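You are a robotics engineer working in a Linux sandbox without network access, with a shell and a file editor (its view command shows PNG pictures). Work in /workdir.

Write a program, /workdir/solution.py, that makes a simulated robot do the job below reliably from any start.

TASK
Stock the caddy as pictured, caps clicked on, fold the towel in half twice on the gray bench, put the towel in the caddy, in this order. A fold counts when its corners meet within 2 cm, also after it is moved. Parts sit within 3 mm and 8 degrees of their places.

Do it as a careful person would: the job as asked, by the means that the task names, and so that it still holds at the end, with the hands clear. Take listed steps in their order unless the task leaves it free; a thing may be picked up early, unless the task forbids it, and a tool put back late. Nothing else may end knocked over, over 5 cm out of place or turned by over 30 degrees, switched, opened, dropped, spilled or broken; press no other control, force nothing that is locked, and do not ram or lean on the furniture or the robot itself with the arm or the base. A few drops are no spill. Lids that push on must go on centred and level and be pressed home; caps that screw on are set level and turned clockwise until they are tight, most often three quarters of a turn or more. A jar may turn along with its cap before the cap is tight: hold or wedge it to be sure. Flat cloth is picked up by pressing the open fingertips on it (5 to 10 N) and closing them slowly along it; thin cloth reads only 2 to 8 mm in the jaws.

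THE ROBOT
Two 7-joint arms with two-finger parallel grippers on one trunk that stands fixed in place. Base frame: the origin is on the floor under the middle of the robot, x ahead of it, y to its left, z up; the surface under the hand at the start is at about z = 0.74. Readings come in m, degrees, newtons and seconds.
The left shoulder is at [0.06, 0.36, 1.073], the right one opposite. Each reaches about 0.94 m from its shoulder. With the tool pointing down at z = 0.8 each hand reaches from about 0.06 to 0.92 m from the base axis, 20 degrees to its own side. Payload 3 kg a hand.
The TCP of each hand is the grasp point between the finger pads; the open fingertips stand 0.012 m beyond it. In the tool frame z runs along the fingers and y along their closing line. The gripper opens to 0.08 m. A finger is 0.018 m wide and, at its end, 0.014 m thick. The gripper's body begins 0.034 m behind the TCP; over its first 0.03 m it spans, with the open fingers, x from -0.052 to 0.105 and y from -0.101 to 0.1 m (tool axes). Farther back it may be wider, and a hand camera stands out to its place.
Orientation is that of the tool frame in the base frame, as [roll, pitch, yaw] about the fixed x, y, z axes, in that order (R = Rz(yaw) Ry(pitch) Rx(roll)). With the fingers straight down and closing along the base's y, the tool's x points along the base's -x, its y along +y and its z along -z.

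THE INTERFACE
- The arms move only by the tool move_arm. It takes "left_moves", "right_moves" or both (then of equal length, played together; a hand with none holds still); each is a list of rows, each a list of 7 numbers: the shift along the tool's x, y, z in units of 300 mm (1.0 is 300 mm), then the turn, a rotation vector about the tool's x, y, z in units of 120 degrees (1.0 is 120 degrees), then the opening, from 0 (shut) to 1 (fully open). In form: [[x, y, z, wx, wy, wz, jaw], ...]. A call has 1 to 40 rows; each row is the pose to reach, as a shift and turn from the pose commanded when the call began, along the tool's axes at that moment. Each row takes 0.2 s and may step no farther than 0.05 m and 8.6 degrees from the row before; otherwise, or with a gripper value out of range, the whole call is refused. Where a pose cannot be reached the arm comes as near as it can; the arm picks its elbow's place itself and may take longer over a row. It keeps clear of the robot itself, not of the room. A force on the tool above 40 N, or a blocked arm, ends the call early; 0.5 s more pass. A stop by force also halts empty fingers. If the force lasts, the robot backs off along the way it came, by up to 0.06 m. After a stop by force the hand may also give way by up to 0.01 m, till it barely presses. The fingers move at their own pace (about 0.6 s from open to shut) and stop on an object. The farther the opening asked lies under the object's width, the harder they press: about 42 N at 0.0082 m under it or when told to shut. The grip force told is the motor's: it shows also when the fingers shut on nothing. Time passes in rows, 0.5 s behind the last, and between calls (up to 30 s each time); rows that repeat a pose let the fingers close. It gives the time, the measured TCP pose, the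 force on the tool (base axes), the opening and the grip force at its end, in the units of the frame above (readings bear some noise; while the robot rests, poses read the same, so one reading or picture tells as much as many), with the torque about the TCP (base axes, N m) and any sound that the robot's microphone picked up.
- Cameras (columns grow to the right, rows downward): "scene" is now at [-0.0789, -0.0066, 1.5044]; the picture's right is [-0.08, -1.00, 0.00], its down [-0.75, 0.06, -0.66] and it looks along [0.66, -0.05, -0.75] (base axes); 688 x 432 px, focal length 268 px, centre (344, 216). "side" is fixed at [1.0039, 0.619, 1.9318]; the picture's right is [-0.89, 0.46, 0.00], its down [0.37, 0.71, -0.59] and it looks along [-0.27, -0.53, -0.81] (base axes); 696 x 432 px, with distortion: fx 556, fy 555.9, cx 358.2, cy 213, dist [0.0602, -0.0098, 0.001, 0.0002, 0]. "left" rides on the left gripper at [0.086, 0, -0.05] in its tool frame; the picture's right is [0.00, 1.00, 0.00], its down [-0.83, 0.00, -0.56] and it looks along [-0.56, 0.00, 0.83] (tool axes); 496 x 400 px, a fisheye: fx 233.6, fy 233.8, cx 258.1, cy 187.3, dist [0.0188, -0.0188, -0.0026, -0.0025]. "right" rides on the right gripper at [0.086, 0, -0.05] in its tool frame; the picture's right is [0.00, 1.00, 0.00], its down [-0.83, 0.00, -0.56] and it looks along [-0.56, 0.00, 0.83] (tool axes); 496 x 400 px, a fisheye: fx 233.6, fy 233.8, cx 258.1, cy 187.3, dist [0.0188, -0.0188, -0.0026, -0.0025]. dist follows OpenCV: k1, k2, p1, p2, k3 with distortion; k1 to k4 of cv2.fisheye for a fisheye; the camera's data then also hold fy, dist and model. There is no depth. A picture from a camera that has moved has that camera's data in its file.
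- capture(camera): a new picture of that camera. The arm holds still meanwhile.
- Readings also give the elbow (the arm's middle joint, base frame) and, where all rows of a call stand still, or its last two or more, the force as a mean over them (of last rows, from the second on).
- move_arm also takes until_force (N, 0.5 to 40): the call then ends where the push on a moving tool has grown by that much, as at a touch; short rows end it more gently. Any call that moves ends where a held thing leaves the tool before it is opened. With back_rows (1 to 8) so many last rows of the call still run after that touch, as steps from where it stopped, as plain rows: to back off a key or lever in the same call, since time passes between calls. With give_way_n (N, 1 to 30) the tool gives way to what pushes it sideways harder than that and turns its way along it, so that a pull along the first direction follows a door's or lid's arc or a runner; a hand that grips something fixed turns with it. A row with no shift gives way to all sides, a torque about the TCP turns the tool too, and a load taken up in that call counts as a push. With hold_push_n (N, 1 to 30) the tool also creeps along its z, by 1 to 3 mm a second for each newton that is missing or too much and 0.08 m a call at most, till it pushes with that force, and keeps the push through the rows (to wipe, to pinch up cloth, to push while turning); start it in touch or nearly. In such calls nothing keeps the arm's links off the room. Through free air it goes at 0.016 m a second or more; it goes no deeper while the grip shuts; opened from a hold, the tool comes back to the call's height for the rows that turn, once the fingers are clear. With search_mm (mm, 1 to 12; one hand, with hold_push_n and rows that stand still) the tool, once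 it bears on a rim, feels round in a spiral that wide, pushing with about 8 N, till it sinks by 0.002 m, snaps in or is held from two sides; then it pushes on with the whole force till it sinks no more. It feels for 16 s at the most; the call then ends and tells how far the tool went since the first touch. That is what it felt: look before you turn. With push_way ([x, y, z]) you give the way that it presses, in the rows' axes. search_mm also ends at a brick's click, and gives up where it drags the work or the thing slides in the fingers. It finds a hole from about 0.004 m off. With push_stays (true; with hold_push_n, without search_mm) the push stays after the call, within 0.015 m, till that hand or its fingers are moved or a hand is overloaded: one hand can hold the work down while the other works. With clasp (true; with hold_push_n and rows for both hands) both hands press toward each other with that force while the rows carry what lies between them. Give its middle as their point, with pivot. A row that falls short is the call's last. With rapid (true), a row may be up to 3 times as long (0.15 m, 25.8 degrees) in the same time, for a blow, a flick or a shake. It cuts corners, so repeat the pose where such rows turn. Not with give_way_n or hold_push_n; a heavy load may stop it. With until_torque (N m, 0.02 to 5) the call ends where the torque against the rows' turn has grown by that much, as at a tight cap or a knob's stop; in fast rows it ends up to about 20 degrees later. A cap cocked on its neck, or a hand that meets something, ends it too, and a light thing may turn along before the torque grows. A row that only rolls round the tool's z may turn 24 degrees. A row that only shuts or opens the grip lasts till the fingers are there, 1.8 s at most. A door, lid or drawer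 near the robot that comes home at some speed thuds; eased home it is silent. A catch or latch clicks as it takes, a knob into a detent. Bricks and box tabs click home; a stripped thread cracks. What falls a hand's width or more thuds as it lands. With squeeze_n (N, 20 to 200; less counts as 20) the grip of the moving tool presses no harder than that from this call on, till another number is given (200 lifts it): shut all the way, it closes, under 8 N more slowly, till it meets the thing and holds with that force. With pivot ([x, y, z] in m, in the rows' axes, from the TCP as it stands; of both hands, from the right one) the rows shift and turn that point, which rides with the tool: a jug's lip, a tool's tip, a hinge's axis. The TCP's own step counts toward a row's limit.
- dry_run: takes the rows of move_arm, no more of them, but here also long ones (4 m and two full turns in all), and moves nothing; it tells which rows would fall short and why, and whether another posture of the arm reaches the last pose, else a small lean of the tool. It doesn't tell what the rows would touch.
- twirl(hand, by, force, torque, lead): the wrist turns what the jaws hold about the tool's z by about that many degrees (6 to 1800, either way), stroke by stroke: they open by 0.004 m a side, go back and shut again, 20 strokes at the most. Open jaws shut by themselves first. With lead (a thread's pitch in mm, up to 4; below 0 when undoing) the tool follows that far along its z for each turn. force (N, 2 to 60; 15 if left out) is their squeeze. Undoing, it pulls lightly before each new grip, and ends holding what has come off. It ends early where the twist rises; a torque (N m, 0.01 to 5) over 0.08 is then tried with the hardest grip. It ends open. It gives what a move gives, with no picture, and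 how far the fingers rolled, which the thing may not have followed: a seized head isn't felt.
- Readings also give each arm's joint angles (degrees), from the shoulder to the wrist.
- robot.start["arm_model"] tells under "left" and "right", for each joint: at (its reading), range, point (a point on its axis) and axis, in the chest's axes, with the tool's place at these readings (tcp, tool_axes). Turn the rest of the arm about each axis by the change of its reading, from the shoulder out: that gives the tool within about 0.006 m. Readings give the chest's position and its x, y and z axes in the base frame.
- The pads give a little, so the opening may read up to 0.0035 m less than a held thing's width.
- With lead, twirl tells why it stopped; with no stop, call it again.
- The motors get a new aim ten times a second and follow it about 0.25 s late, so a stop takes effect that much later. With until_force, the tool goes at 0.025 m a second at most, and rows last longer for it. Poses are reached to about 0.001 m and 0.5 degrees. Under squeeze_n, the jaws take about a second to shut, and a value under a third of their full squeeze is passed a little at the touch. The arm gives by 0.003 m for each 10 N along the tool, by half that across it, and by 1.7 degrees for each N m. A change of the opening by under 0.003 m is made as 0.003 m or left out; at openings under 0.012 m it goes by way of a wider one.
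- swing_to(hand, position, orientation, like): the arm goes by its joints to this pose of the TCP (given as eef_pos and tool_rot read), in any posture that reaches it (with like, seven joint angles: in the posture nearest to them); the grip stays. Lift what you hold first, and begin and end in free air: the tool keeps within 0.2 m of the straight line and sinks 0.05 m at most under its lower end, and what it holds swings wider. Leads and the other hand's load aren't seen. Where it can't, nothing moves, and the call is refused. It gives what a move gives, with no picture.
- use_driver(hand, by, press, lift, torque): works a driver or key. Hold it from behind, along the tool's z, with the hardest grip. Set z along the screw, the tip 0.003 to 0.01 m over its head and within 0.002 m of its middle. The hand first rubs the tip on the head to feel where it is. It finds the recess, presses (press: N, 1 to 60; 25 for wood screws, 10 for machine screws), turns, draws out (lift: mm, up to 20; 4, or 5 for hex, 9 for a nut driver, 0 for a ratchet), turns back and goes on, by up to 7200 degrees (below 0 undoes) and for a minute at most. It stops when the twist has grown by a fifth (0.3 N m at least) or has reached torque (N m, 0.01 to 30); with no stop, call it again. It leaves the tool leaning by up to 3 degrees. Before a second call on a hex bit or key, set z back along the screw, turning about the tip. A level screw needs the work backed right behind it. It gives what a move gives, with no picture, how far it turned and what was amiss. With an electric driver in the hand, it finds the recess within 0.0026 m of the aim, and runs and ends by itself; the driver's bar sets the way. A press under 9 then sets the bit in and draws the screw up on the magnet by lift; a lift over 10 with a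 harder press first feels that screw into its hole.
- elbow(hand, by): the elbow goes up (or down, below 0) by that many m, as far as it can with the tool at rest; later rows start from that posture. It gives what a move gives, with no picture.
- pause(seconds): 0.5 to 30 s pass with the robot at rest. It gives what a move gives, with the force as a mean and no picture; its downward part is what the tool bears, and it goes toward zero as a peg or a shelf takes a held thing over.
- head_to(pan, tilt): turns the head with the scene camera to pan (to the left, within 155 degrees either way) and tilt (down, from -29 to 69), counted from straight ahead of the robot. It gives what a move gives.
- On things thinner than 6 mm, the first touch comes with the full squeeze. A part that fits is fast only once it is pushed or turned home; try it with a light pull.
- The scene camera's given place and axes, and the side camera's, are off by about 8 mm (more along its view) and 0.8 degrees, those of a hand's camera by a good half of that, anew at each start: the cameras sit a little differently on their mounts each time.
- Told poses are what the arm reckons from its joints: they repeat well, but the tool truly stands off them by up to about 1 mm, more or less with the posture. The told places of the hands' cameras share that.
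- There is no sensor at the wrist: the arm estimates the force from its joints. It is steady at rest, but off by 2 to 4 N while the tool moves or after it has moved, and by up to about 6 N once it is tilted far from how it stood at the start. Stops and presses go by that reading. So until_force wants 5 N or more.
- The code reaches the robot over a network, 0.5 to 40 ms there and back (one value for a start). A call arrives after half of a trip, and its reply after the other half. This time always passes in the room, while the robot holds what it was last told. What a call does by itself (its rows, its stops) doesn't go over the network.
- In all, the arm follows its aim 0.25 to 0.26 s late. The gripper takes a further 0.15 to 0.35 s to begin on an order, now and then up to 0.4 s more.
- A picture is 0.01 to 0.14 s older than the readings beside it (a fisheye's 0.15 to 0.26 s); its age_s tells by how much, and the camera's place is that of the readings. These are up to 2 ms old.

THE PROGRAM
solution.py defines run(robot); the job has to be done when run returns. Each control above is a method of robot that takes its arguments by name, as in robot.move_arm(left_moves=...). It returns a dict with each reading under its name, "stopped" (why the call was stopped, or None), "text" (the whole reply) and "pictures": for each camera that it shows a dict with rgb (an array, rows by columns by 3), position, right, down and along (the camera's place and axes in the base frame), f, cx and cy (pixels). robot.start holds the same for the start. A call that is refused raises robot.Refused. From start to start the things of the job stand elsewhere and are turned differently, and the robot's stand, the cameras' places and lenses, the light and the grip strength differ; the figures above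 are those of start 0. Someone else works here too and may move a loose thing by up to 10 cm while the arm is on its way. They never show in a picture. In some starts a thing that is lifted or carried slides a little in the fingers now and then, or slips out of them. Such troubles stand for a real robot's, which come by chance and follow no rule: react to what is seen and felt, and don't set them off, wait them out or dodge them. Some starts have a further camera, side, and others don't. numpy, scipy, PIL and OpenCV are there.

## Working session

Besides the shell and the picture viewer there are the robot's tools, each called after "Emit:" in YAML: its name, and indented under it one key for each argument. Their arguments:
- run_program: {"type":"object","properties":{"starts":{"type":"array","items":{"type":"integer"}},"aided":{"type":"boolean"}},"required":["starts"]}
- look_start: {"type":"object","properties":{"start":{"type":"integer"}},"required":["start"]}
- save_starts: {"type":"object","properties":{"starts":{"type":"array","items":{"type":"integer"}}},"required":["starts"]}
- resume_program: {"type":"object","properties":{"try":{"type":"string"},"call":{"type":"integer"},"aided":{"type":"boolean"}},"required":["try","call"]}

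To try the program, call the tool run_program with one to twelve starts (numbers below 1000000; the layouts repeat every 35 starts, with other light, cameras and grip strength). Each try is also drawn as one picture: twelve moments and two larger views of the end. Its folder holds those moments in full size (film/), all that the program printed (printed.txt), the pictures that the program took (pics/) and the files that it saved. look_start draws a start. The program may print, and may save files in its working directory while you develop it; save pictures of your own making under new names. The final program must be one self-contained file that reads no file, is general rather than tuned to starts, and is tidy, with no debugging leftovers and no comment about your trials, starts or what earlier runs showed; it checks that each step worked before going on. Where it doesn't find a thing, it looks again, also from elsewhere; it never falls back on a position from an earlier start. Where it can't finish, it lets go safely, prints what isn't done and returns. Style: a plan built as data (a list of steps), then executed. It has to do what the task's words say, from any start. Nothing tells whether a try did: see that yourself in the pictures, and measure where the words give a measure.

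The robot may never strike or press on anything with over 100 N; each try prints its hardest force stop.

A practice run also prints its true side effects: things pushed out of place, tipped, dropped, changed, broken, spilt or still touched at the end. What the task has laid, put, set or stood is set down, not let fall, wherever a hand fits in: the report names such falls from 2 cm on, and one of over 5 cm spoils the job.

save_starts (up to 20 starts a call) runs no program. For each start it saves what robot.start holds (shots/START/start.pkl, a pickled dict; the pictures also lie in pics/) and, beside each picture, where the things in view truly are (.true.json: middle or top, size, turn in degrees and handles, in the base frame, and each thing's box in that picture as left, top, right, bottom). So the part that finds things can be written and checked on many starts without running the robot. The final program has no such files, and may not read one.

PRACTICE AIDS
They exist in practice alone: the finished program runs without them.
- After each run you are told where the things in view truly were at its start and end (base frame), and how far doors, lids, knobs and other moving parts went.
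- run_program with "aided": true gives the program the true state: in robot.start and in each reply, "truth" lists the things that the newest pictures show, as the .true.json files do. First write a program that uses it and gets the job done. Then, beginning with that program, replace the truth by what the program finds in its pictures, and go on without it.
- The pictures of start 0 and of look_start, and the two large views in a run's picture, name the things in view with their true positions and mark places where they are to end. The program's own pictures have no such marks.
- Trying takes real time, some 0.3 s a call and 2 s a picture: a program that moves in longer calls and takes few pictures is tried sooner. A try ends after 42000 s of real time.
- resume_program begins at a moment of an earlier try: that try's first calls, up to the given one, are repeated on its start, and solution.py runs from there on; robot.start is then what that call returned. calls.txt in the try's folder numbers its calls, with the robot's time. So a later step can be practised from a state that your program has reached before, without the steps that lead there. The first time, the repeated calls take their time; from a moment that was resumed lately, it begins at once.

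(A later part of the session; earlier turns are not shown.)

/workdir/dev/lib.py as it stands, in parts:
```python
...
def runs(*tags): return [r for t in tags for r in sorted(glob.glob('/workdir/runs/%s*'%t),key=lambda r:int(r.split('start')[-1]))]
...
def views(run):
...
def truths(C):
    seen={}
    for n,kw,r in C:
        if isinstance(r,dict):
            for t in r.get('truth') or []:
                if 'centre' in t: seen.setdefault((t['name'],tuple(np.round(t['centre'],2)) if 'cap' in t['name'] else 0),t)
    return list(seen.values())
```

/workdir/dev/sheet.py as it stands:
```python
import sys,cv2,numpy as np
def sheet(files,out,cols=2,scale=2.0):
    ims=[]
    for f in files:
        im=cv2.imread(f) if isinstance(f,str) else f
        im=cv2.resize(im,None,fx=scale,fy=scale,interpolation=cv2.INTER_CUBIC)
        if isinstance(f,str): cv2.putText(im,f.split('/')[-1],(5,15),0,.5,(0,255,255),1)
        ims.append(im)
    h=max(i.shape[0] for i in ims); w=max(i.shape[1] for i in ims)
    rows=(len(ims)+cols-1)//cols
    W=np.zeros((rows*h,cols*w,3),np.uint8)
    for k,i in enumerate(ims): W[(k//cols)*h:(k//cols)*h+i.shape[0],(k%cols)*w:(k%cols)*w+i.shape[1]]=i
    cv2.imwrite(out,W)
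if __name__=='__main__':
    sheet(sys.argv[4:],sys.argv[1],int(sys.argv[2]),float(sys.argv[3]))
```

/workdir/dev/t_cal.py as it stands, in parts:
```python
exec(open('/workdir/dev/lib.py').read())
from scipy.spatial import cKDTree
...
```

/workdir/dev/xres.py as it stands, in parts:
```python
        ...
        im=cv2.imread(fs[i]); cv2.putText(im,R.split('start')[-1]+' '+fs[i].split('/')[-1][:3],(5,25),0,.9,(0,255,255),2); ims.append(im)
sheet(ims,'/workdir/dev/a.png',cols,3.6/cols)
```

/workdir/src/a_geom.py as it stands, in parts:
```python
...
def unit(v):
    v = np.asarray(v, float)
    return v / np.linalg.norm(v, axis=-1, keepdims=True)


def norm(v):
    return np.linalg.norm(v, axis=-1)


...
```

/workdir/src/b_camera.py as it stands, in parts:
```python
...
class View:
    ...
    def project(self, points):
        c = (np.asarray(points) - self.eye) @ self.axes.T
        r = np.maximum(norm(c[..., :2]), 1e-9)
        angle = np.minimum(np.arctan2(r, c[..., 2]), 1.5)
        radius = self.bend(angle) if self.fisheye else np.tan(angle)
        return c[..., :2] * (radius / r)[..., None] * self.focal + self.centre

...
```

Emit:
run_program:
  starts: [70,77,44,60,65,69,49,51,59,67,58,64]
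  aided: true

```text
start 70: the program ran to its end; ended at 29 s after 27 calls; force stops 0; side effects: none; picture: runs/039_start70/film.png
truly, at the start (base frame, m): polish bottle middle [0.801, 0.242, 0.758], turned -72.0 degrees; cleaner bottle middle [0.61, 0.131, 0.795], turned 74.0 degrees; red buffing block middle [0.546, 0.137, 0.782], turned -149.0 degrees; blue buffing block middle [0.618, 0.181, 0.782], turned 1.0 degrees; black bottle cap middle [0.671, 0.319, 0.748], turned -152.0 degrees; black bottle cap middle [0.509, 0.285, 0.76], turned 79.0 degrees; towel middle [0.667, -0.121, 0.741], its own corners [[0.493, 0.059, 0.741], [0.492, -0.283, 0.741], [0.833, -0.293, 0.741], [0.834, 0.05, 0.741]], 100% lying open; gray bench top [0.847, -0.12, 0.74], turned 90.0 degrees; caddy top [0.681, -0.45, 0.746], turned -90.0 degrees; care goods board middle [0.602, 0.206, 0.746], turned -98.0 degrees; caddy middle [0.652, -0.45, 0.752], turned -90.0 degrees; towel tub middle [0.761, 0.4, 0.77], turned -94.0 degrees
truly, at the end (base frame, m): polish bottle middle [0.801, 0.242, 0.758], turned -72.0 degrees; cleaner bottle middle [0.61, 0.131, 0.795], turned 74.0 degrees; red buffing block middle [0.546, 0.137, 0.782], turned -149.0 degrees; blue buffing block middle [0.618, 0.181, 0.782], turned 1.0 degrees; black bottle cap middle [0.671, 0.319, 0.748], turned -152.0 degrees; black bottle cap middle [0.509, 0.285, 0.76], turned 79.0 degrees; towel middle [0.667, -0.121, 0.741], its own corners [[0.493, 0.059, 0.741], [0.492, -0.283, 0.741], [0.833, -0.293, 0.741], [0.834, 0.05, 0.741]], 100% lying open; gray bench top [0.847, -0.12, 0.74], turned 90.0 degrees; caddy top [0.681, -0.45, 0.746], turned -90.0 degrees; caddy middle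 [0.652, -0.45, 0.752], turned -90.0 degrees; towel tub middle [0.761, 0.4, 0.77], turned -94.0 degrees; care goods board middle [0.602, 0.206, 0.746], turned -98.0 degrees

start 77: the program ran to its end; ended at 29 s after 27 calls; force stops 0; side effects: none; picture: runs/039_start77/film.png
truly, at the start (base frame, m): polish bottle middle [0.765, 0.229, 0.758], turned -84.0 degrees; cleaner bottle middle [0.506, 0.042, 0.759], turned -174.0 degrees; red buffing block middle [0.547, 0.279, 0.782], turned -12.0 degrees; blue buffing block middle [0.692, 0.15, 0.782], turned 30.0 degrees; black bottle cap middle [0.529, 0.202, 0.76], turned 133.0 degrees; black bottle cap middle [0.478, 0.325, 0.748], turned 108.0 degrees; towel middle [0.617, -0.12, 0.741], its own corners [[0.443, 0.059, 0.741], [0.442, -0.283, 0.741], [0.783, -0.293, 0.741], [0.784, 0.051, 0.741]], 100% lying open; gray bench top [0.797, -0.12, 0.74], turned 90.0 degrees; caddy top [0.631, -0.45, 0.746], turned -90.0 degrees; caddy middle [0.602, -0.45, 0.752], turned -90.0 degrees; care goods board middle [0.583, 0.205, 0.746], turned -84.0 degrees
truly, at the end (base frame, m): polish bottle middle [0.765, 0.229, 0.758], turned -84.0 degrees; cleaner bottle middle [0.506, 0.042, 0.759], turned -174.0 degrees; red buffing block middle [0.547, 0.279, 0.782], turned -12.0 degrees; blue buffing block middle [0.692, 0.15, 0.782], turned 30.0 degrees; black bottle cap middle [0.529, 0.202, 0.76], turned 133.0 degrees; black bottle cap middle [0.478, 0.325, 0.748], turned 108.0 degrees; towel middle [0.617, -0.12, 0.741], its own corners [[0.443, 0.059, 0.741], [0.442, -0.283, 0.741], [0.783, -0.293, 0.741], [0.784, 0.051, 0.741]], 100% lying open; gray bench top [0.797, -0.12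, 0.74], turned 90.0 degrees; caddy top [0.631, -0.45, 0.746], turned -90.0 degrees; caddy middle [0.602, -0.45, 0.752], turned -90.0 degrees; care goods board middle [0.583, 0.205, 0.746], turned -84.0 degrees

start 44: the program ran to its end; ended at 29 s after 27 calls; force stops 0; side effects: none; picture: runs/039_start44/film.png
truly, at the start (base frame, m): polish bottle middle [0.606, -0.011, 0.759], turned -1.0 degrees; cleaner bottle middle [0.711, 0.123, 0.758], turned -91.0 degrees; red buffing block middle [0.507, 0.228, 0.782], turned -15.0 degrees; blue buffing block middle [0.506, 0.13, 0.782], turned 61.0 degrees; black bottle cap middle [0.408, 0.203, 0.76], turned -133.0 degrees; black bottle cap middle [0.463, 0.026, 0.748], turned 7.0 degrees; towel middle [0.567, -0.17, 0.741], its own corners [[0.393, 0.009, 0.741], [0.392, -0.333, 0.741], [0.733, -0.343, 0.741], [0.734, 0.001, 0.741]], 100% lying open; gray bench top [0.747, -0.17, 0.74], turned 90.0 degrees; caddy top [0.581, -0.5, 0.746], turned -90.0 degrees; care goods board middle [0.527, 0.15, 0.746], turned -90.0 degrees; caddy middle [0.552, -0.5, 0.752], turned -90.0 degrees
truly, at the end (base frame, m): polish bottle middle [0.606, -0.011, 0.759], turned -1.0 degrees; cleaner bottle middle [0.711, 0.123, 0.758], turned -91.0 degrees; red buffing block middle [0.507, 0.228, 0.782], turned -15.0 degrees; blue buffing block middle [0.506, 0.13, 0.782], turned 61.0 degrees; black bottle cap middle [0.408, 0.203, 0.76], turned -133.0 degrees; black bottle cap middle [0.463, 0.026, 0.748], turned 7.0 degrees; towel middle [0.567, -0.17, 0.741], its own corners [[0.393, 0.009, 0.741], [0.392, -0.333, 0.741], [0.733, -0.343, 0.741], [0.734, 0.001, 0.741]], 100% lying open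; gray bench top [0.747, -0.17, 0.74], turned 90.0 degrees; caddy top [0.581, -0.5, 0.746], turned -90.0 degrees; caddy middle [0.552, -0.5, 0.752], turned -90.0 degrees; care goods board middle [0.527, 0.15, 0.746], turned -90.0 degrees; care kit leaflet middle [0.901, -0.127, 0.873], turned -83.0 degrees; towel tub middle [0.723, 0.331, 0.77], turned -84.0 degrees

start 60: the program ran to its end; ended at 30 s after 27 calls; force stops 0; side effects: none; picture: runs/039_start60/film.png
truly, at the start (base frame, m): polish bottle middle [0.607, 0.09, 0.795], turned -90.0 degrees; cleaner bottle middle [0.565, 0.026, 0.795], turned -80.0 degrees; red buffing block middle [0.487, 0.123, 0.782], turned -176.0 degrees; blue buffing block middle [0.45, 0.03, 0.782], turned 157.0 degrees; black bottle cap middle [0.395, 0.028, 0.754], turned 76.0 degrees; black bottle cap middle [0.599, 0.17, 0.748], turned 3.0 degrees; towel middle [0.567, -0.27, 0.741], its own corners [[0.393, -0.091, 0.741], [0.392, -0.433, 0.741], [0.733, -0.443, 0.741], [0.734, -0.099, 0.741]], 100% lying open; gray bench top [0.747, -0.27, 0.74], turned 90.0 degrees; caddy top [0.581, -0.6, 0.746], turned -90.0 degrees; care goods board middle [0.527, 0.05, 0.746], turned -90.0 degrees; caddy middle [0.552, -0.6, 0.752], turned -90.0 degrees; towel tub middle [0.799, 0.186, 0.77], turned -102.0 degrees; care kit leaflet middle [0.894, -0.272, 0.873], turned -106.0 degrees
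truly, at the end (base frame, m): polish bottle middle [0.607, 0.09, 0.795], turned -90.0 degrees; cleaner bottle middle [0.565, 0.026, 0.795], turned -80.0 degrees; red buffing block middle [0.487, 0.123, 0.782], turned -176.0 degrees; blue buffing block middle [0.45, 0.03, 0.782], turned 157.0 degrees; black bottle cap middle [0.395, 0.028, 0.754], turned 76.0 degrees; black bottle cap middle [0.599, 0.17, 0.748], turned 3.0 degrees; towel middle [0.567, -0.27, 0.741], its own corners [[0.393, -0.091, 0.741], [0.392, -0.433, 0.741], [0.733, -0.443, 0.741], [0.734, -0.099, 0.741]], 100% lying open; gray bench top [0.747, -0.27, 0.74], turned 90.0 degrees; caddy top [0.581, -0.6, 0.746], turned -90.0 degrees; caddy middle [0.552, -0.6, 0.752], turned -90.0 degrees; care goods board middle [0.527, 0.05, 0.746], turned -90.0 degrees; towel tub middle [0.799, 0.186, 0.77], turned -102.0 degrees; care kit leaflet middle [0.894, -0.272, 0.873], turned -106.0 degrees

start 65: the program ran to its end; ended at 29 s after 27 calls; force stops 0; side effects: none; picture: runs/039_start65/film.png
truly, at the start (base frame, m): polish bottle middle [0.417, 0.252, 0.795], turned 153.0 degrees; cleaner bottle middle [0.603, 0.097, 0.759], turned 4.0 degrees; red buffing block middle [0.533, 0.208, 0.782], turned 168.0 degrees; blue buffing block middle [0.55, 0.32, 0.782], turned -158.0 degrees; black bottle cap middle [0.411, 0.142, 0.748], turned 169.0 degrees; black bottle cap middle [0.399, 0.345, 0.748], turned -92.0 degrees; towel middle [0.517, -0.07, 0.741], its own corners [[0.343, 0.109, 0.741], [0.341, -0.235, 0.741], [0.683, -0.243, 0.741], [0.683, 0.1, 0.741]], 100% lying open; gray bench top [0.697, -0.07, 0.74], turned 90.0 degrees; caddy top [0.531,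 -0.4, 0.746], turned -90.0 degrees; caddy middle [0.502, -0.4, 0.752], turned -90.0 degrees; care goods board middle [0.485, 0.253, 0.746], turned -89.0 degrees; care kit leaflet middle [0.846, -0.158, 0.873], turned -71.0 degrees; towel tub middle [0.684, 0.446, 0.77], turned -100.0 degrees
truly, at the end (base frame, m): polish bottle middle [0.417, 0.252, 0.795], turned 153.0 degrees; cleaner bottle middle [0.603, 0.097, 0.759], turned 4.0 degrees; red buffing block middle [0.533, 0.208, 0.782], turned 168.0 degrees; blue buffing block middle [0.55, 0.32, 0.782], turned -158.0 degrees; black bottle cap middle [0.411, 0.142, 0.748], turned 169.0 degrees; black bottle cap middle [0.399, 0.345, 0.748], turned -92.0 degrees; towel middle [0.517, -0.07, 0.741], its own corners [[0.343, 0.109, 0.741], [0.341, -0.235, 0.741], [0.683, -0.243, 0.741], [0.683, 0.1, 0.741]], 100% lying open; gray bench top [0.697, -0.07, 0.74], turned 90.0 degrees; caddy top [0.531, -0.4, 0.746], turned -90.0 degrees; caddy middle [0.502, -0.4, 0.752], turned -90.0 degrees; care goods board middle [0.485, 0.253, 0.746], turned -89.0 degrees; care kit leaflet middle [0.846, -0.158, 0.873], turned -71.0 degrees; towel tub middle [0.684, 0.446, 0.77], turned -100.0 degrees

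start 69: the program ran to its end; ended at 30 s after 27 calls; force stops 0; side effects: none; picture: runs/039_start69/film.png
truly, at the start (base frame, m): polish bottle middle [0.711, 0.197, 0.795], turned 30.0 degrees; cleaner bottle middle [0.682, 0.001, 0.759], turned -9.0 degrees; red buffing block middle [0.618, 0.129, 0.782], turned 85.0 degrees; blue buffing block middle [0.612, 0.011, 0.754], turned -177.0 degrees; black bottle cap middle [0.694, 0.132, 0.76], turned 55.0 degrees; black bottle cap middle [0.521, 0.273, 0.748], turned -79.0 degrees; towel middle [0.667, -0.171, 0.741], its own corners [[0.494, 0.009, 0.741], [0.492, -0.333, 0.741], [0.833, -0.343, 0.741], [0.834, 0.0, 0.741]], 100% lying open; gray bench top [0.847, -0.17, 0.74], turned 90.0 degrees; caddy top [0.681, -0.5, 0.746], turned -90.0 degrees; care goods board middle [0.613, 0.151, 0.746], turned -88.0 degrees; caddy middle [0.652, -0.5, 0.752], turned -90.0 degrees; towel tub middle [0.858, 0.345, 0.77], turned -82.0 degrees
truly, at the end (base frame, m): polish bottle middle [0.711, 0.197, 0.795], turned 30.0 degrees; cleaner bottle middle [0.682, 0.001, 0.759], turned -9.0 degrees; red buffing block middle [0.618, 0.129, 0.782], turned 85.0 degrees; blue buffing block middle [0.612, 0.011, 0.754], turned -177.0 degrees; black bottle cap middle [0.694, 0.132, 0.76], turned 55.0 degrees; black bottle cap middle [0.521, 0.273, 0.748], turned -79.0 degrees; towel middle [0.667, -0.171, 0.741], its own corners [[0.494, 0.009, 0.741], [0.492, -0.333, 0.741], [0.833, -0.343, 0.741], [0.834, 0.0, 0.741]], 100% lying open; gray bench top [0.847, -0.17, 0.74], turned 90.0 degrees; caddy top [0.681, -0.5, 0.746], turned -90.0 degrees; caddy middle [0.652, -0.5, 0.752], turned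 -90.0 degrees; care goods board middle [0.613, 0.151, 0.746], turned -88.0 degrees; care kit leaflet middle [1.005, -0.193, 0.873], turned -75.0 degrees; towel tub middle [0.858, 0.345, 0.77], turned -82.0 degrees

start 49: the program ran to its end; ended at 29 s after 27 calls; force stops 0; side effects: none; picture: runs/039_start49/film.png
truly, at the start (base frame, m): polish bottle middle [0.532, 0.217, 0.795], turned 83.0 degrees; cleaner bottle middle [0.62, 0.242, 0.795], turned -33.0 degrees; red buffing block middle [0.512, 0.166, 0.782], turned -172.0 degrees; blue buffing block middle [0.541, 0.098, 0.782], turned -124.0 degrees; black bottle cap middle [0.384, 0.226, 0.753], turned -98.0 degrees; black bottle cap middle [0.402, 0.147, 0.76], turned 61.0 degrees; towel middle [0.567, -0.17, 0.741], its own corners [[0.393, 0.009, 0.741], [0.392, -0.333, 0.741], [0.733, -0.343, 0.741], [0.734, 0.001, 0.741]], 100% lying open; gray bench top [0.747, -0.17, 0.74], turned 90.0 degrees; caddy top [0.581, -0.5, 0.746], turned -90.0 degrees; care goods board middle [0.52, 0.175, 0.746], turned -96.0 degrees; caddy middle [0.552, -0.5, 0.752], turned -90.0 degrees; care kit leaflet middle [0.889, -0.224, 0.873], turned -96.0 degrees
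truly, at the end (base frame, m): polish bottle middle [0.532, 0.217, 0.795], turned 83.0 degrees; cleaner bottle middle [0.62, 0.242, 0.795], turned -33.0 degrees; red buffing block middle [0.512, 0.166, 0.782], turned -172.0 degrees; blue buffing block middle [0.541, 0.098, 0.782], turned -124.0 degrees; black bottle cap middle [0.384, 0.226, 0.753], turned -98.0 degrees; black bottle cap middle [0.402, 0.147, 0.76], turned 61.0 degrees; towel middle [0.567, -0.17, 0.741], its own corners [[0.393, 0.009, 0.741], [0.392, -0.333, 0.741], [0.733, -0.343, 0.741], [0.734, 0.001, 0.741]], 100% lying open; gray bench top [0.747, -0.17, 0.74], turned 90.0 degrees; caddy top [0.581, -0.5, 0.746], turned -90.0 degrees; caddy middle [0.552, -0.5, 0.752], turned -90.0 degrees; care goods board middle [0.52, 0.175, 0.746], turned -96.0 degrees; towel tub middle [0.786, 0.319, 0.77], turned -101.0 degrees

start 51: the program ran to its end; ended at 28 s after 27 calls; force stops 0; side effects: none; picture: runs/039_start51/film.png
truly, at the start (base frame, m): polish bottle middle [0.585, 0.128, 0.795], turned -67.0 degrees; cleaner bottle middle [0.532, 0.054, 0.795], turned -122.0 degrees; red buffing block middle [0.656, 0.045, 0.752], turned 85.0 degrees; blue buffing block middle [0.528, 0.12, 0.782], turned 103.0 degrees; black bottle cap middle [0.348, 0.007, 0.748], turned -6.0 degrees; black bottle cap middle [0.368, 0.195, 0.753], turned 5.0 degrees; towel middle [0.517, -0.22, 0.741], its own corners [[0.343, -0.041, 0.741], [0.342, -0.383, 0.741], [0.683, -0.393, 0.741], [0.684, -0.049, 0.741]], 100% lying open; gray bench top [0.697, -0.22, 0.74], turned 90.0 degrees; caddy top [0.531, -0.55, 0.746], turned -90.0 degrees; care goods board middle [0.478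, 0.096, 0.746], turned -88.0 degrees; caddy middle [0.502, -0.55, 0.752], turned -90.0 degrees; towel tub middle [0.585, 0.296, 0.77], turned -91.0 degrees
truly, at the end (base frame, m): polish bottle middle [0.585, 0.128, 0.795], turned -67.0 degrees; cleaner bottle middle [0.532, 0.054, 0.795], turned -122.0 degrees; red buffing block middle [0.656, 0.045, 0.752], turned 85.0 degrees; blue buffing block middle [0.528, 0.12, 0.782], turned 103.0 degrees; black bottle cap middle [0.348, 0.007, 0.748], turned -6.0 degrees; black bottle cap middle [0.368, 0.195, 0.753], turned 5.0 degrees; towel middle [0.517, -0.22, 0.741], its own corners [[0.343, -0.041, 0.741], [0.342, -0.383, 0.741], [0.683, -0.393, 0.741], [0.684, -0.049, 0.741]], 100% lying open; gray bench top [0.697, -0.22, 0.74], turned 90.0 degrees; caddy top [0.531, -0.55, 0.746], turned -90.0 degrees; caddy middle [0.502, -0.55, 0.752], turned -90.0 degrees; care goods board middle [0.478, 0.096, 0.746], turned -88.0 degrees; towel tub middle [0.585, 0.296, 0.77], turned -91.0 degrees

start 59: the program ran to its end; ended at 29 s after 27 calls; force stops 0; side effects: none; picture: runs/039_start59/film.png
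truly, at the start (base frame, m): polish bottle middle [0.501, -0.102, 0.759], turned 171.0 degrees; cleaner bottle middle [0.419, -0.019, 0.795], turned 136.0 degrees; red buffing block middle [0.524, 0.066, 0.782], turned -49.0 degrees; blue buffing block middle [0.399, 0.046, 0.782], turned -11.0 degrees; black bottle cap middle [0.613, 0.083, 0.753], turned -94.0 degrees; black bottle cap middle [0.345, -0.024, 0.754], turned 49.0 degrees; towel middle [0.517, -0.27, 0.741], its own corners [[0.343, -0.091, 0.741], [0.342, -0.433, 0.741], [0.683, -0.443, 0.741], [0.684, -0.099, 0.741]], 100% lying open; gray bench top [0.697, -0.27, 0.74], turned 90.0 degrees; caddy top [0.531, -0.6, 0.746], turned -90.0 degrees; care goods board middle [0.477, 0.05, 0.746], turned -90.0 degrees; caddy middle [0.502, -0.6, 0.752], turned -90.0 degrees; towel tub middle [0.794, 0.191, 0.77], turned -64.0 degrees
truly, at the end (base frame, m): polish bottle middle [0.501, -0.102, 0.759], turned 171.0 degrees; cleaner bottle middle [0.419, -0.019, 0.795], turned 136.0 degrees; red buffing block middle [0.524, 0.066, 0.782], turned -49.0 degrees; blue buffing block middle [0.399, 0.046, 0.782], turned -11.0 degrees; black bottle cap middle [0.613, 0.083, 0.753], turned -94.0 degrees; black bottle cap middle [0.345, -0.024, 0.754], turned 49.0 degrees; towel middle [0.517, -0.27, 0.741], its own corners [[0.343, -0.091, 0.741], [0.342, -0.433, 0.741], [0.683, -0.443, 0.741], [0.684, -0.099, 0.741]], 100% lying open; gray bench top [0.697, -0.27, 0.74], turned 90.0 degrees; caddy top [0.531, -0.6, 0.746], turned -90.0 degrees; caddy middle [0.502, -0.6, 0.752], turned -90.0 degrees; care goods board middle [0.477, 0.05, 0.746], turned -90.0 degrees

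start 67: the program ran to its end; ended at 29 s after 27 calls; force stops 0; side effects: none; picture: runs/039_start67/film.png
truly, at the start (base frame, m): polish bottle middle [0.428, 0.132, 0.795], turned 167.0 degrees; cleaner bottle middle [0.586, 0.047, 0.758], turned -104.0 degrees; red buffing block middle [0.44, 0.239, 0.76], turned -104.0 degrees; blue buffing block middle [0.359, 0.14, 0.782], turned -153.0 degrees; black bottle cap middle [0.301, 0.176, 0.754], turned -78.0 degrees; black bottle cap middle [0.459, 0.005, 0.754], turned 8.0 degrees; towel middle [0.467, -0.221, 0.741], its own corners [[0.293, -0.041, 0.741], [0.292, -0.383, 0.741], [0.633, -0.393, 0.741], [0.634, -0.05, 0.741]], 100% lying open; gray bench top [0.647, -0.22, 0.74], turned 90.0 degrees; caddy top [0.481, -0.55, 0.746], turned -90.0 degrees; care goods board middle [0.42, 0.109, 0.746], turned -104.0 degrees; caddy middle [0.452, -0.55, 0.752], turned -90.0 degrees; care kit leaflet middle [0.826, -0.329, 0.873], turned -104.0 degrees
truly, at the end (base frame, m): polish bottle middle [0.428, 0.132, 0.795], turned 167.0 degrees; cleaner bottle middle [0.586, 0.047, 0.758], turned -104.0 degrees; red buffing block middle [0.44, 0.239, 0.76], turned -104.0 degrees; blue buffing block middle [0.359, 0.14, 0.782], turned -153.0 degrees; black bottle cap middle [0.301, 0.176, 0.754], turned -78.0 degrees; black bottle cap middle [0.459, 0.005, 0.754], turned 8.0 degrees; towel middle [0.467, -0.221, 0.741], its own corners [[0.293, -0.041, 0.741], [0.292, -0.383, 0.741], [0.633, -0.393, 0.741], [0.634, -0.05, 0.741]], 100% lying open; gray bench top [0.647, -0.22, 0.74], turned 90.0 degrees; caddy top [0.481, -0.55, 0.746], turned -90.0 degrees; caddy middle [0.452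, -0.55, 0.752], turned -90.0 degrees; care goods board middle [0.42, 0.109, 0.746], turned -104.0 degrees; towel tub middle [0.71, 0.243, 0.77], turned -114.0 degrees; care kit leaflet middle [0.826, -0.329, 0.873], turned -104.0 degrees

start 58: the program ran to its end; ended at 28 s after 27 calls; force stops 0; side effects: none; picture: runs/039_start58/film.png
truly, at the start (base frame, m): polish bottle middle [0.622, 0.133, 0.795], turned -174.0 degrees; cleaner bottle middle [0.689, 0.03, 0.758], turned 95.0 degrees; red buffing block middle [0.465, 0.055, 0.782], turned -6.0 degrees; blue buffing block middle [0.465, 0.178, 0.752], turned 171.0 degrees; black bottle cap middle [0.485, -0.038, 0.754], turned -169.0 degrees; black bottle cap middle [0.577, 0.046, 0.76], turned -121.0 degrees; towel middle [0.567, -0.27, 0.741], its own corners [[0.393, -0.091, 0.741], [0.392, -0.433, 0.741], [0.733, -0.443, 0.741], [0.734, -0.099, 0.741]], 100% lying open; gray bench top [0.747, -0.27, 0.74], turned 90.0 degrees; caddy top [0.581, -0.6, 0.746], turned -90.0 degrees; care goods board middle [0.513, 0.056, 0.746], turned -85.0 degrees; caddy middle [0.552, -0.6, 0.752], turned -90.0 degrees; towel tub middle [0.802, 0.236, 0.77], turned -103.0 degrees; care kit leaflet middle [0.919, -0.236, 0.873], turned -78.0 degrees
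truly, at the end (base frame, m): polish bottle middle [0.622, 0.133, 0.795], turned -174.0 degrees; cleaner bottle middle [0.689, 0.03, 0.758], turned 95.0 degrees; red buffing block middle [0.465, 0.055, 0.782], turned -6.0 degrees; blue buffing block middle [0.465, 0.178, 0.752], turned 171.0 degrees; black bottle cap middle [0.485, -0.038, 0.754], turned -169.0 degrees; black bottle cap middle [0.577, 0.046, 0.76], turned -121.0 degrees; towel middle [0.567, -0.27, 0.741], its own corners [[0.393, -0.091, 0.741], [0.392, -0.433, 0.741], [0.733, -0.443, 0.741], [0.734, -0.099, 0.741]], 100% lying open; gray bench top [0.747, -0.27, 0.74], turned 90.0 degrees; caddy top [0.581, -0.6, 0.746], turned -90.0 degrees; caddy middle [0.552, -0.6, 0.752], turned -90.0 degrees; care goods board middle [0.513, 0.056, 0.746], turned -85.0 degrees; towel tub middle [0.802, 0.236, 0.77], turned -103.0 degrees

start 64: the program ran to its end; ended at 29 s after 27 calls; force stops 0; side effects: none; picture: runs/039_start64/film.png
truly, at the start (base frame, m): polish bottle middle [0.689, 0.29, 0.795], turned -120.0 degrees; cleaner bottle middle [0.53, 0.092, 0.759], turned 3.0 degrees; red buffing block middle [0.797, 0.329, 0.76], turned -94.0 degrees; blue buffing block middle [0.531, 0.269, 0.782], turned -130.0 degrees; black bottle cap middle [0.529, 0.323, 0.76], turned -173.0 degrees; black bottle cap middle [0.68, 0.189, 0.76], turned -102.0 degrees; towel middle [0.667, -0.071, 0.741], its own corners [[0.493, 0.109, 0.741], [0.492, -0.233, 0.741], [0.833, -0.243, 0.741], [0.834, 0.1, 0.741]], 100% lying open; gray bench top [0.847, -0.07, 0.74], turned 90.0 degrees; caddy top [0.681, -0.4, 0.746], turned -90.0 degrees; care goods board middle [0.631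, 0.262, 0.746], turned -86.0 degrees; caddy middle [0.652, -0.4, 0.752], turned -90.0 degrees; towel tub middle [0.921, 0.402, 0.77], turned -108.0 degrees
truly, at the end (base frame, m): polish bottle middle [0.689, 0.29, 0.795], turned -120.0 degrees; cleaner bottle middle [0.53, 0.092, 0.759], turned 3.0 degrees; red buffing block middle [0.797, 0.329, 0.76], turned -94.0 degrees; blue buffing block middle [0.531, 0.269, 0.782], turned -130.0 degrees; black bottle cap middle [0.529, 0.323, 0.76], turned -173.0 degrees; black bottle cap middle [0.68, 0.189, 0.76], turned -102.0 degrees; towel middle [0.667, -0.071, 0.741], its own corners [[0.493, 0.109, 0.741], [0.492, -0.233, 0.741], [0.833, -0.243, 0.741], [0.834, 0.1, 0.741]], 100% lying open; gray bench top [0.847, -0.07, 0.74], turned 90.0 degrees; caddy top [0.681, -0.4, 0.746], turned -90.0 degrees; caddy middle [0.652, -0.4, 0.752], turned -90.0 degrees; care goods board middle [0.631, 0.262, 0.746], turned -86.0 degrees; towel tub middle [0.921, 0.402, 0.77], turned -108.0 degrees
```

```bash
cd /workdir; cat runs/039*/log.txt | grep -v END | cut -c1-200; python - <<'E'
exec(open('/workdir/dev/lib.py').read())
ims=[]
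for R in runs('039'):
    V,C=views(R); L=[v for v in V if v.hand=='left']
    im=L[0].rgb[...,::-1].copy(); cv2.putText(im,R[-2:],(5,25),0,.9,(0,255,255),2); ims.append(im)
sheet(ims,'dev/a.png',4,1.0)
E
```

```text
(no output)
```

View /workdir/dev/a.png

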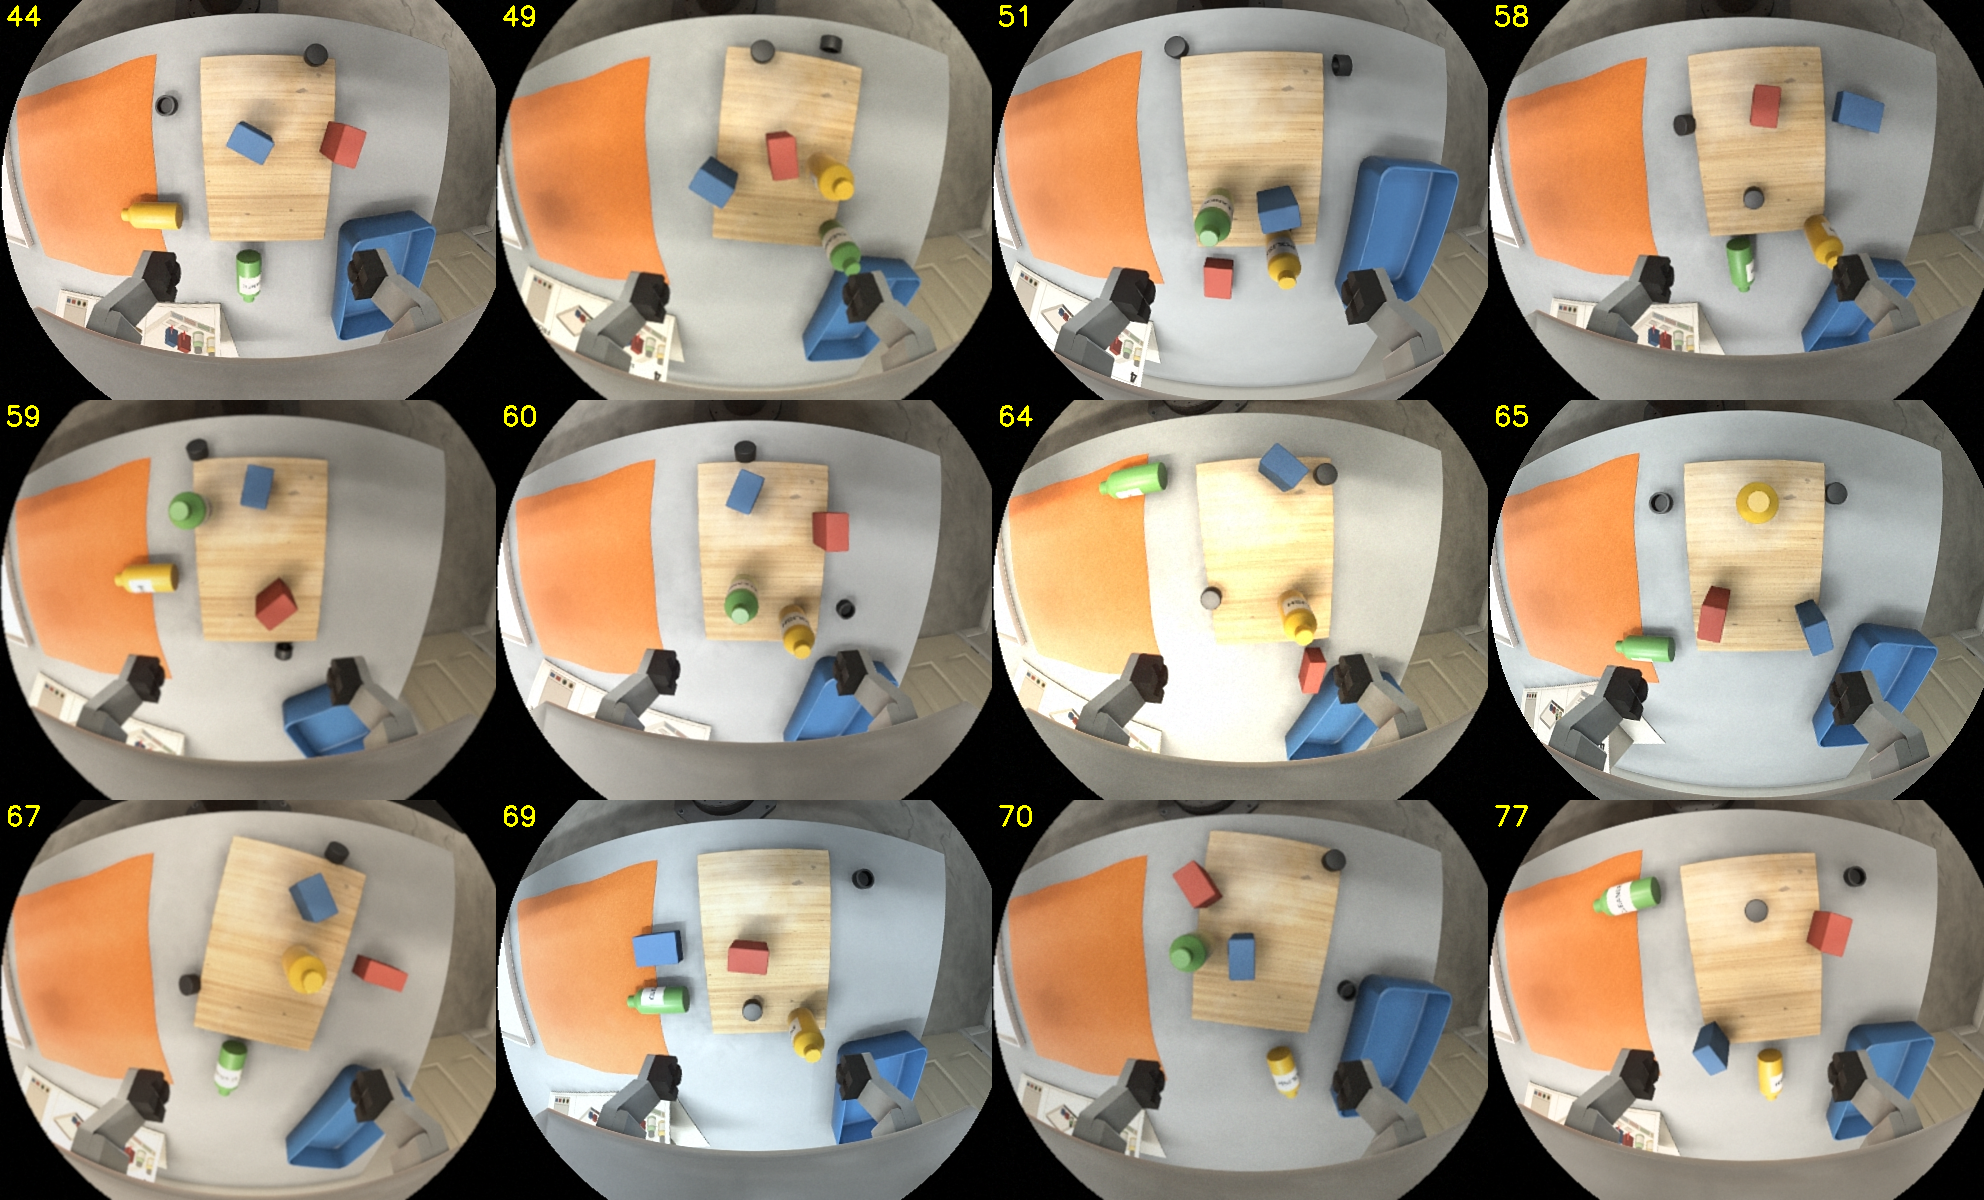

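```bash
cd /workdir && python - <<'E'
exec(open('/workdir/dev/lib.py').read())
ims=[]
for R in runs('039'):
    V,C=views(R); L=[v for v in V if v.hand=='left']
    for v in L[6:8]:
        caps=[t for t in truths(C) if 'cap' in t['name']]
        t=min(caps,key=lambda t:norm(v.project(t['centre'])-[258,155])); p=v.project(t['centre']).astype(int)
        im=cv2.resize(v.rgb[p[1]-36:p[1]+36,p[0]-36:p[0]+36,::-1],None,fx=3.4,fy=3.4,interpolation=cv2.INTER_CUBIC); cv2.putText(im,R[-2:]+' %d'%t['tilt'],(5,18),0,.6,(0,0,255),2); ims.append(im)
for R in runs('039')[:8]:
    V,C=views(R); v=[v for v in V if v.hand=='left'][8]; ims.append(cv2.resize(v.rgb[85:225,188:328,::-1],(245,245),interpolation=cv2.INTER_CUBIC))
sheet(ims,'dev/a.png',8,1.0)
E
```

```text
(no output)
```

View /workdir/dev/a.png

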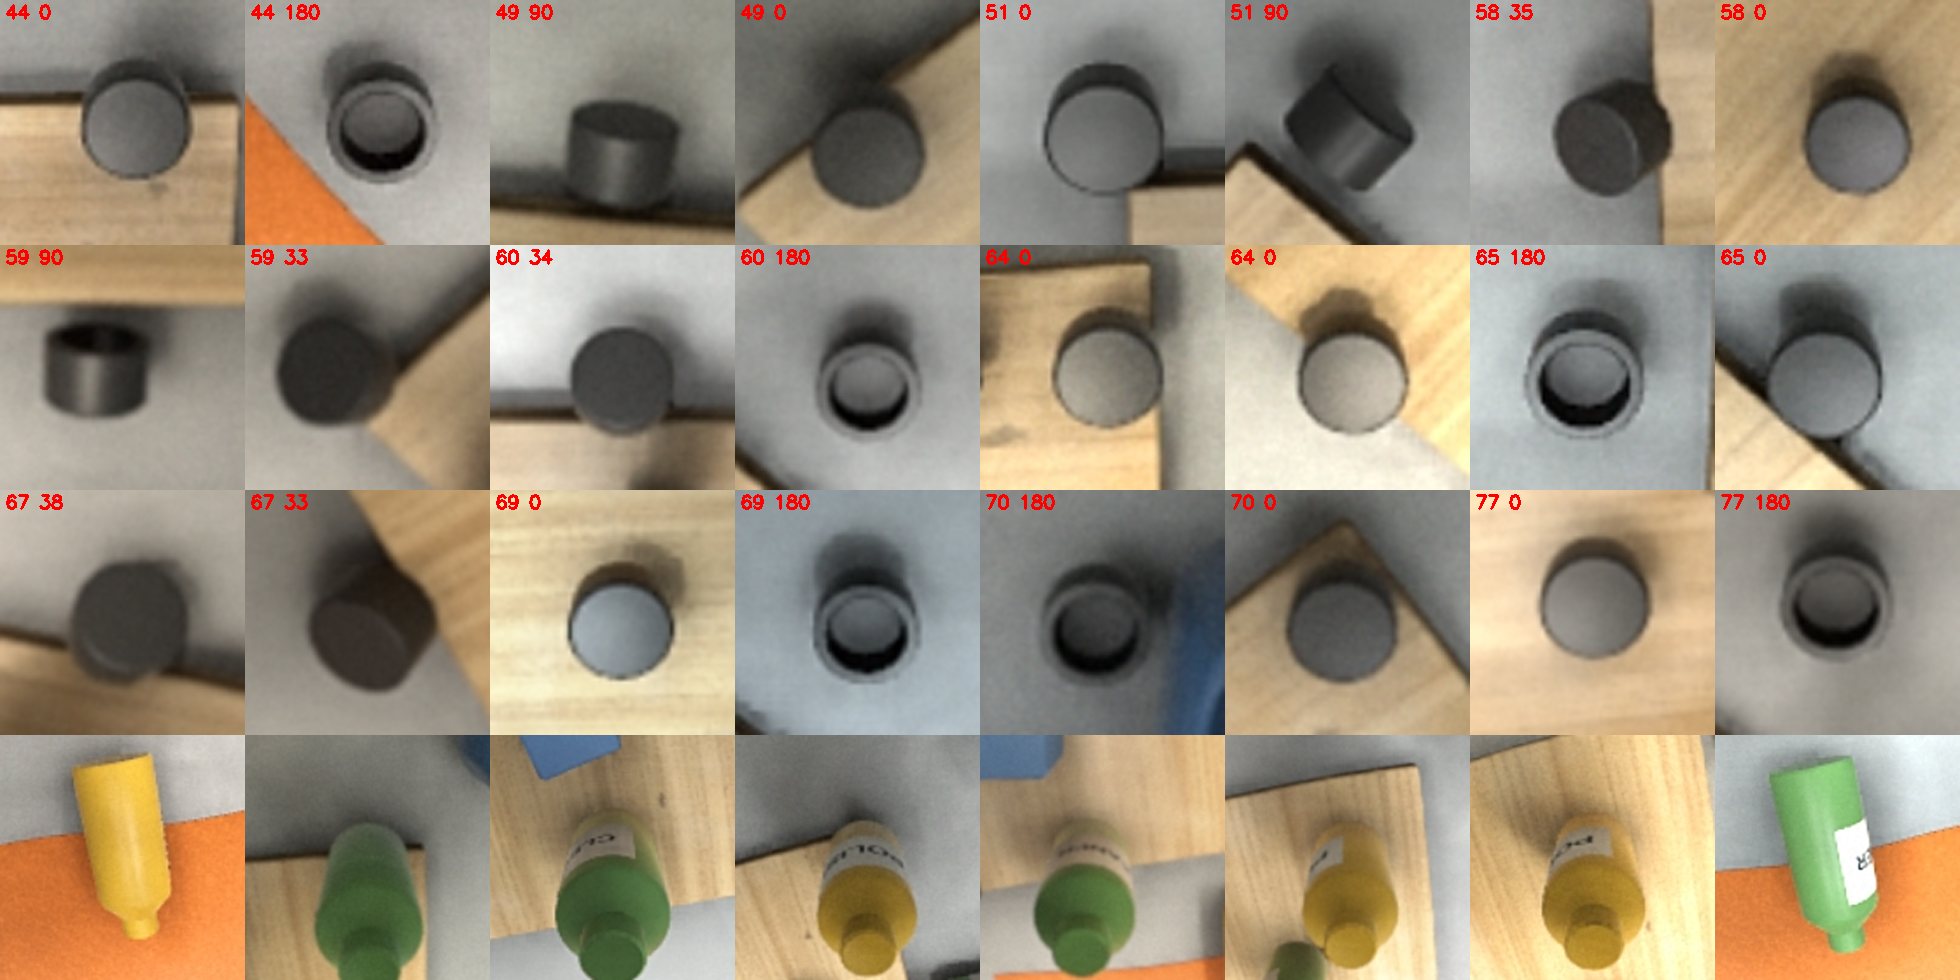

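```bash
cd /workdir && python - <<'E'
exec(open('/workdir/dev/lib.py').read())
ims=[]
for R in runs('039')[:12]:
    V,C=views(R); L=[v for v in V if v.hand=='left']
    for t in [t for t in truths(C) if 'cap' in t['name']][:2]:
      for v in L[:8]:
        p=v.project(t['centre']); s=233/norm(v.eye-t['centre'])*.028
        M=np.array([[60/s,0,60-p[0]*60/s],[0,60/s,60-p[1]*60/s]])
        im=cv2.warpAffine(v.rgb[...,::-1].copy(),M,(120,120),flags=cv2.INTER_CUBIC); d=unit(v.eye-t['centre'])
        cv2.putText(im,'%d'%np.degrees(np.arccos(d[2]))+(' %s %d'%(R[-2:],t['tilt']) if v is L[0] else ''),(2,12),0,.45,(0,0,255),1); ims.append(im)
sheet(ims,'dev/a.png',16,1.0)
E
```

```text
(no output)
```

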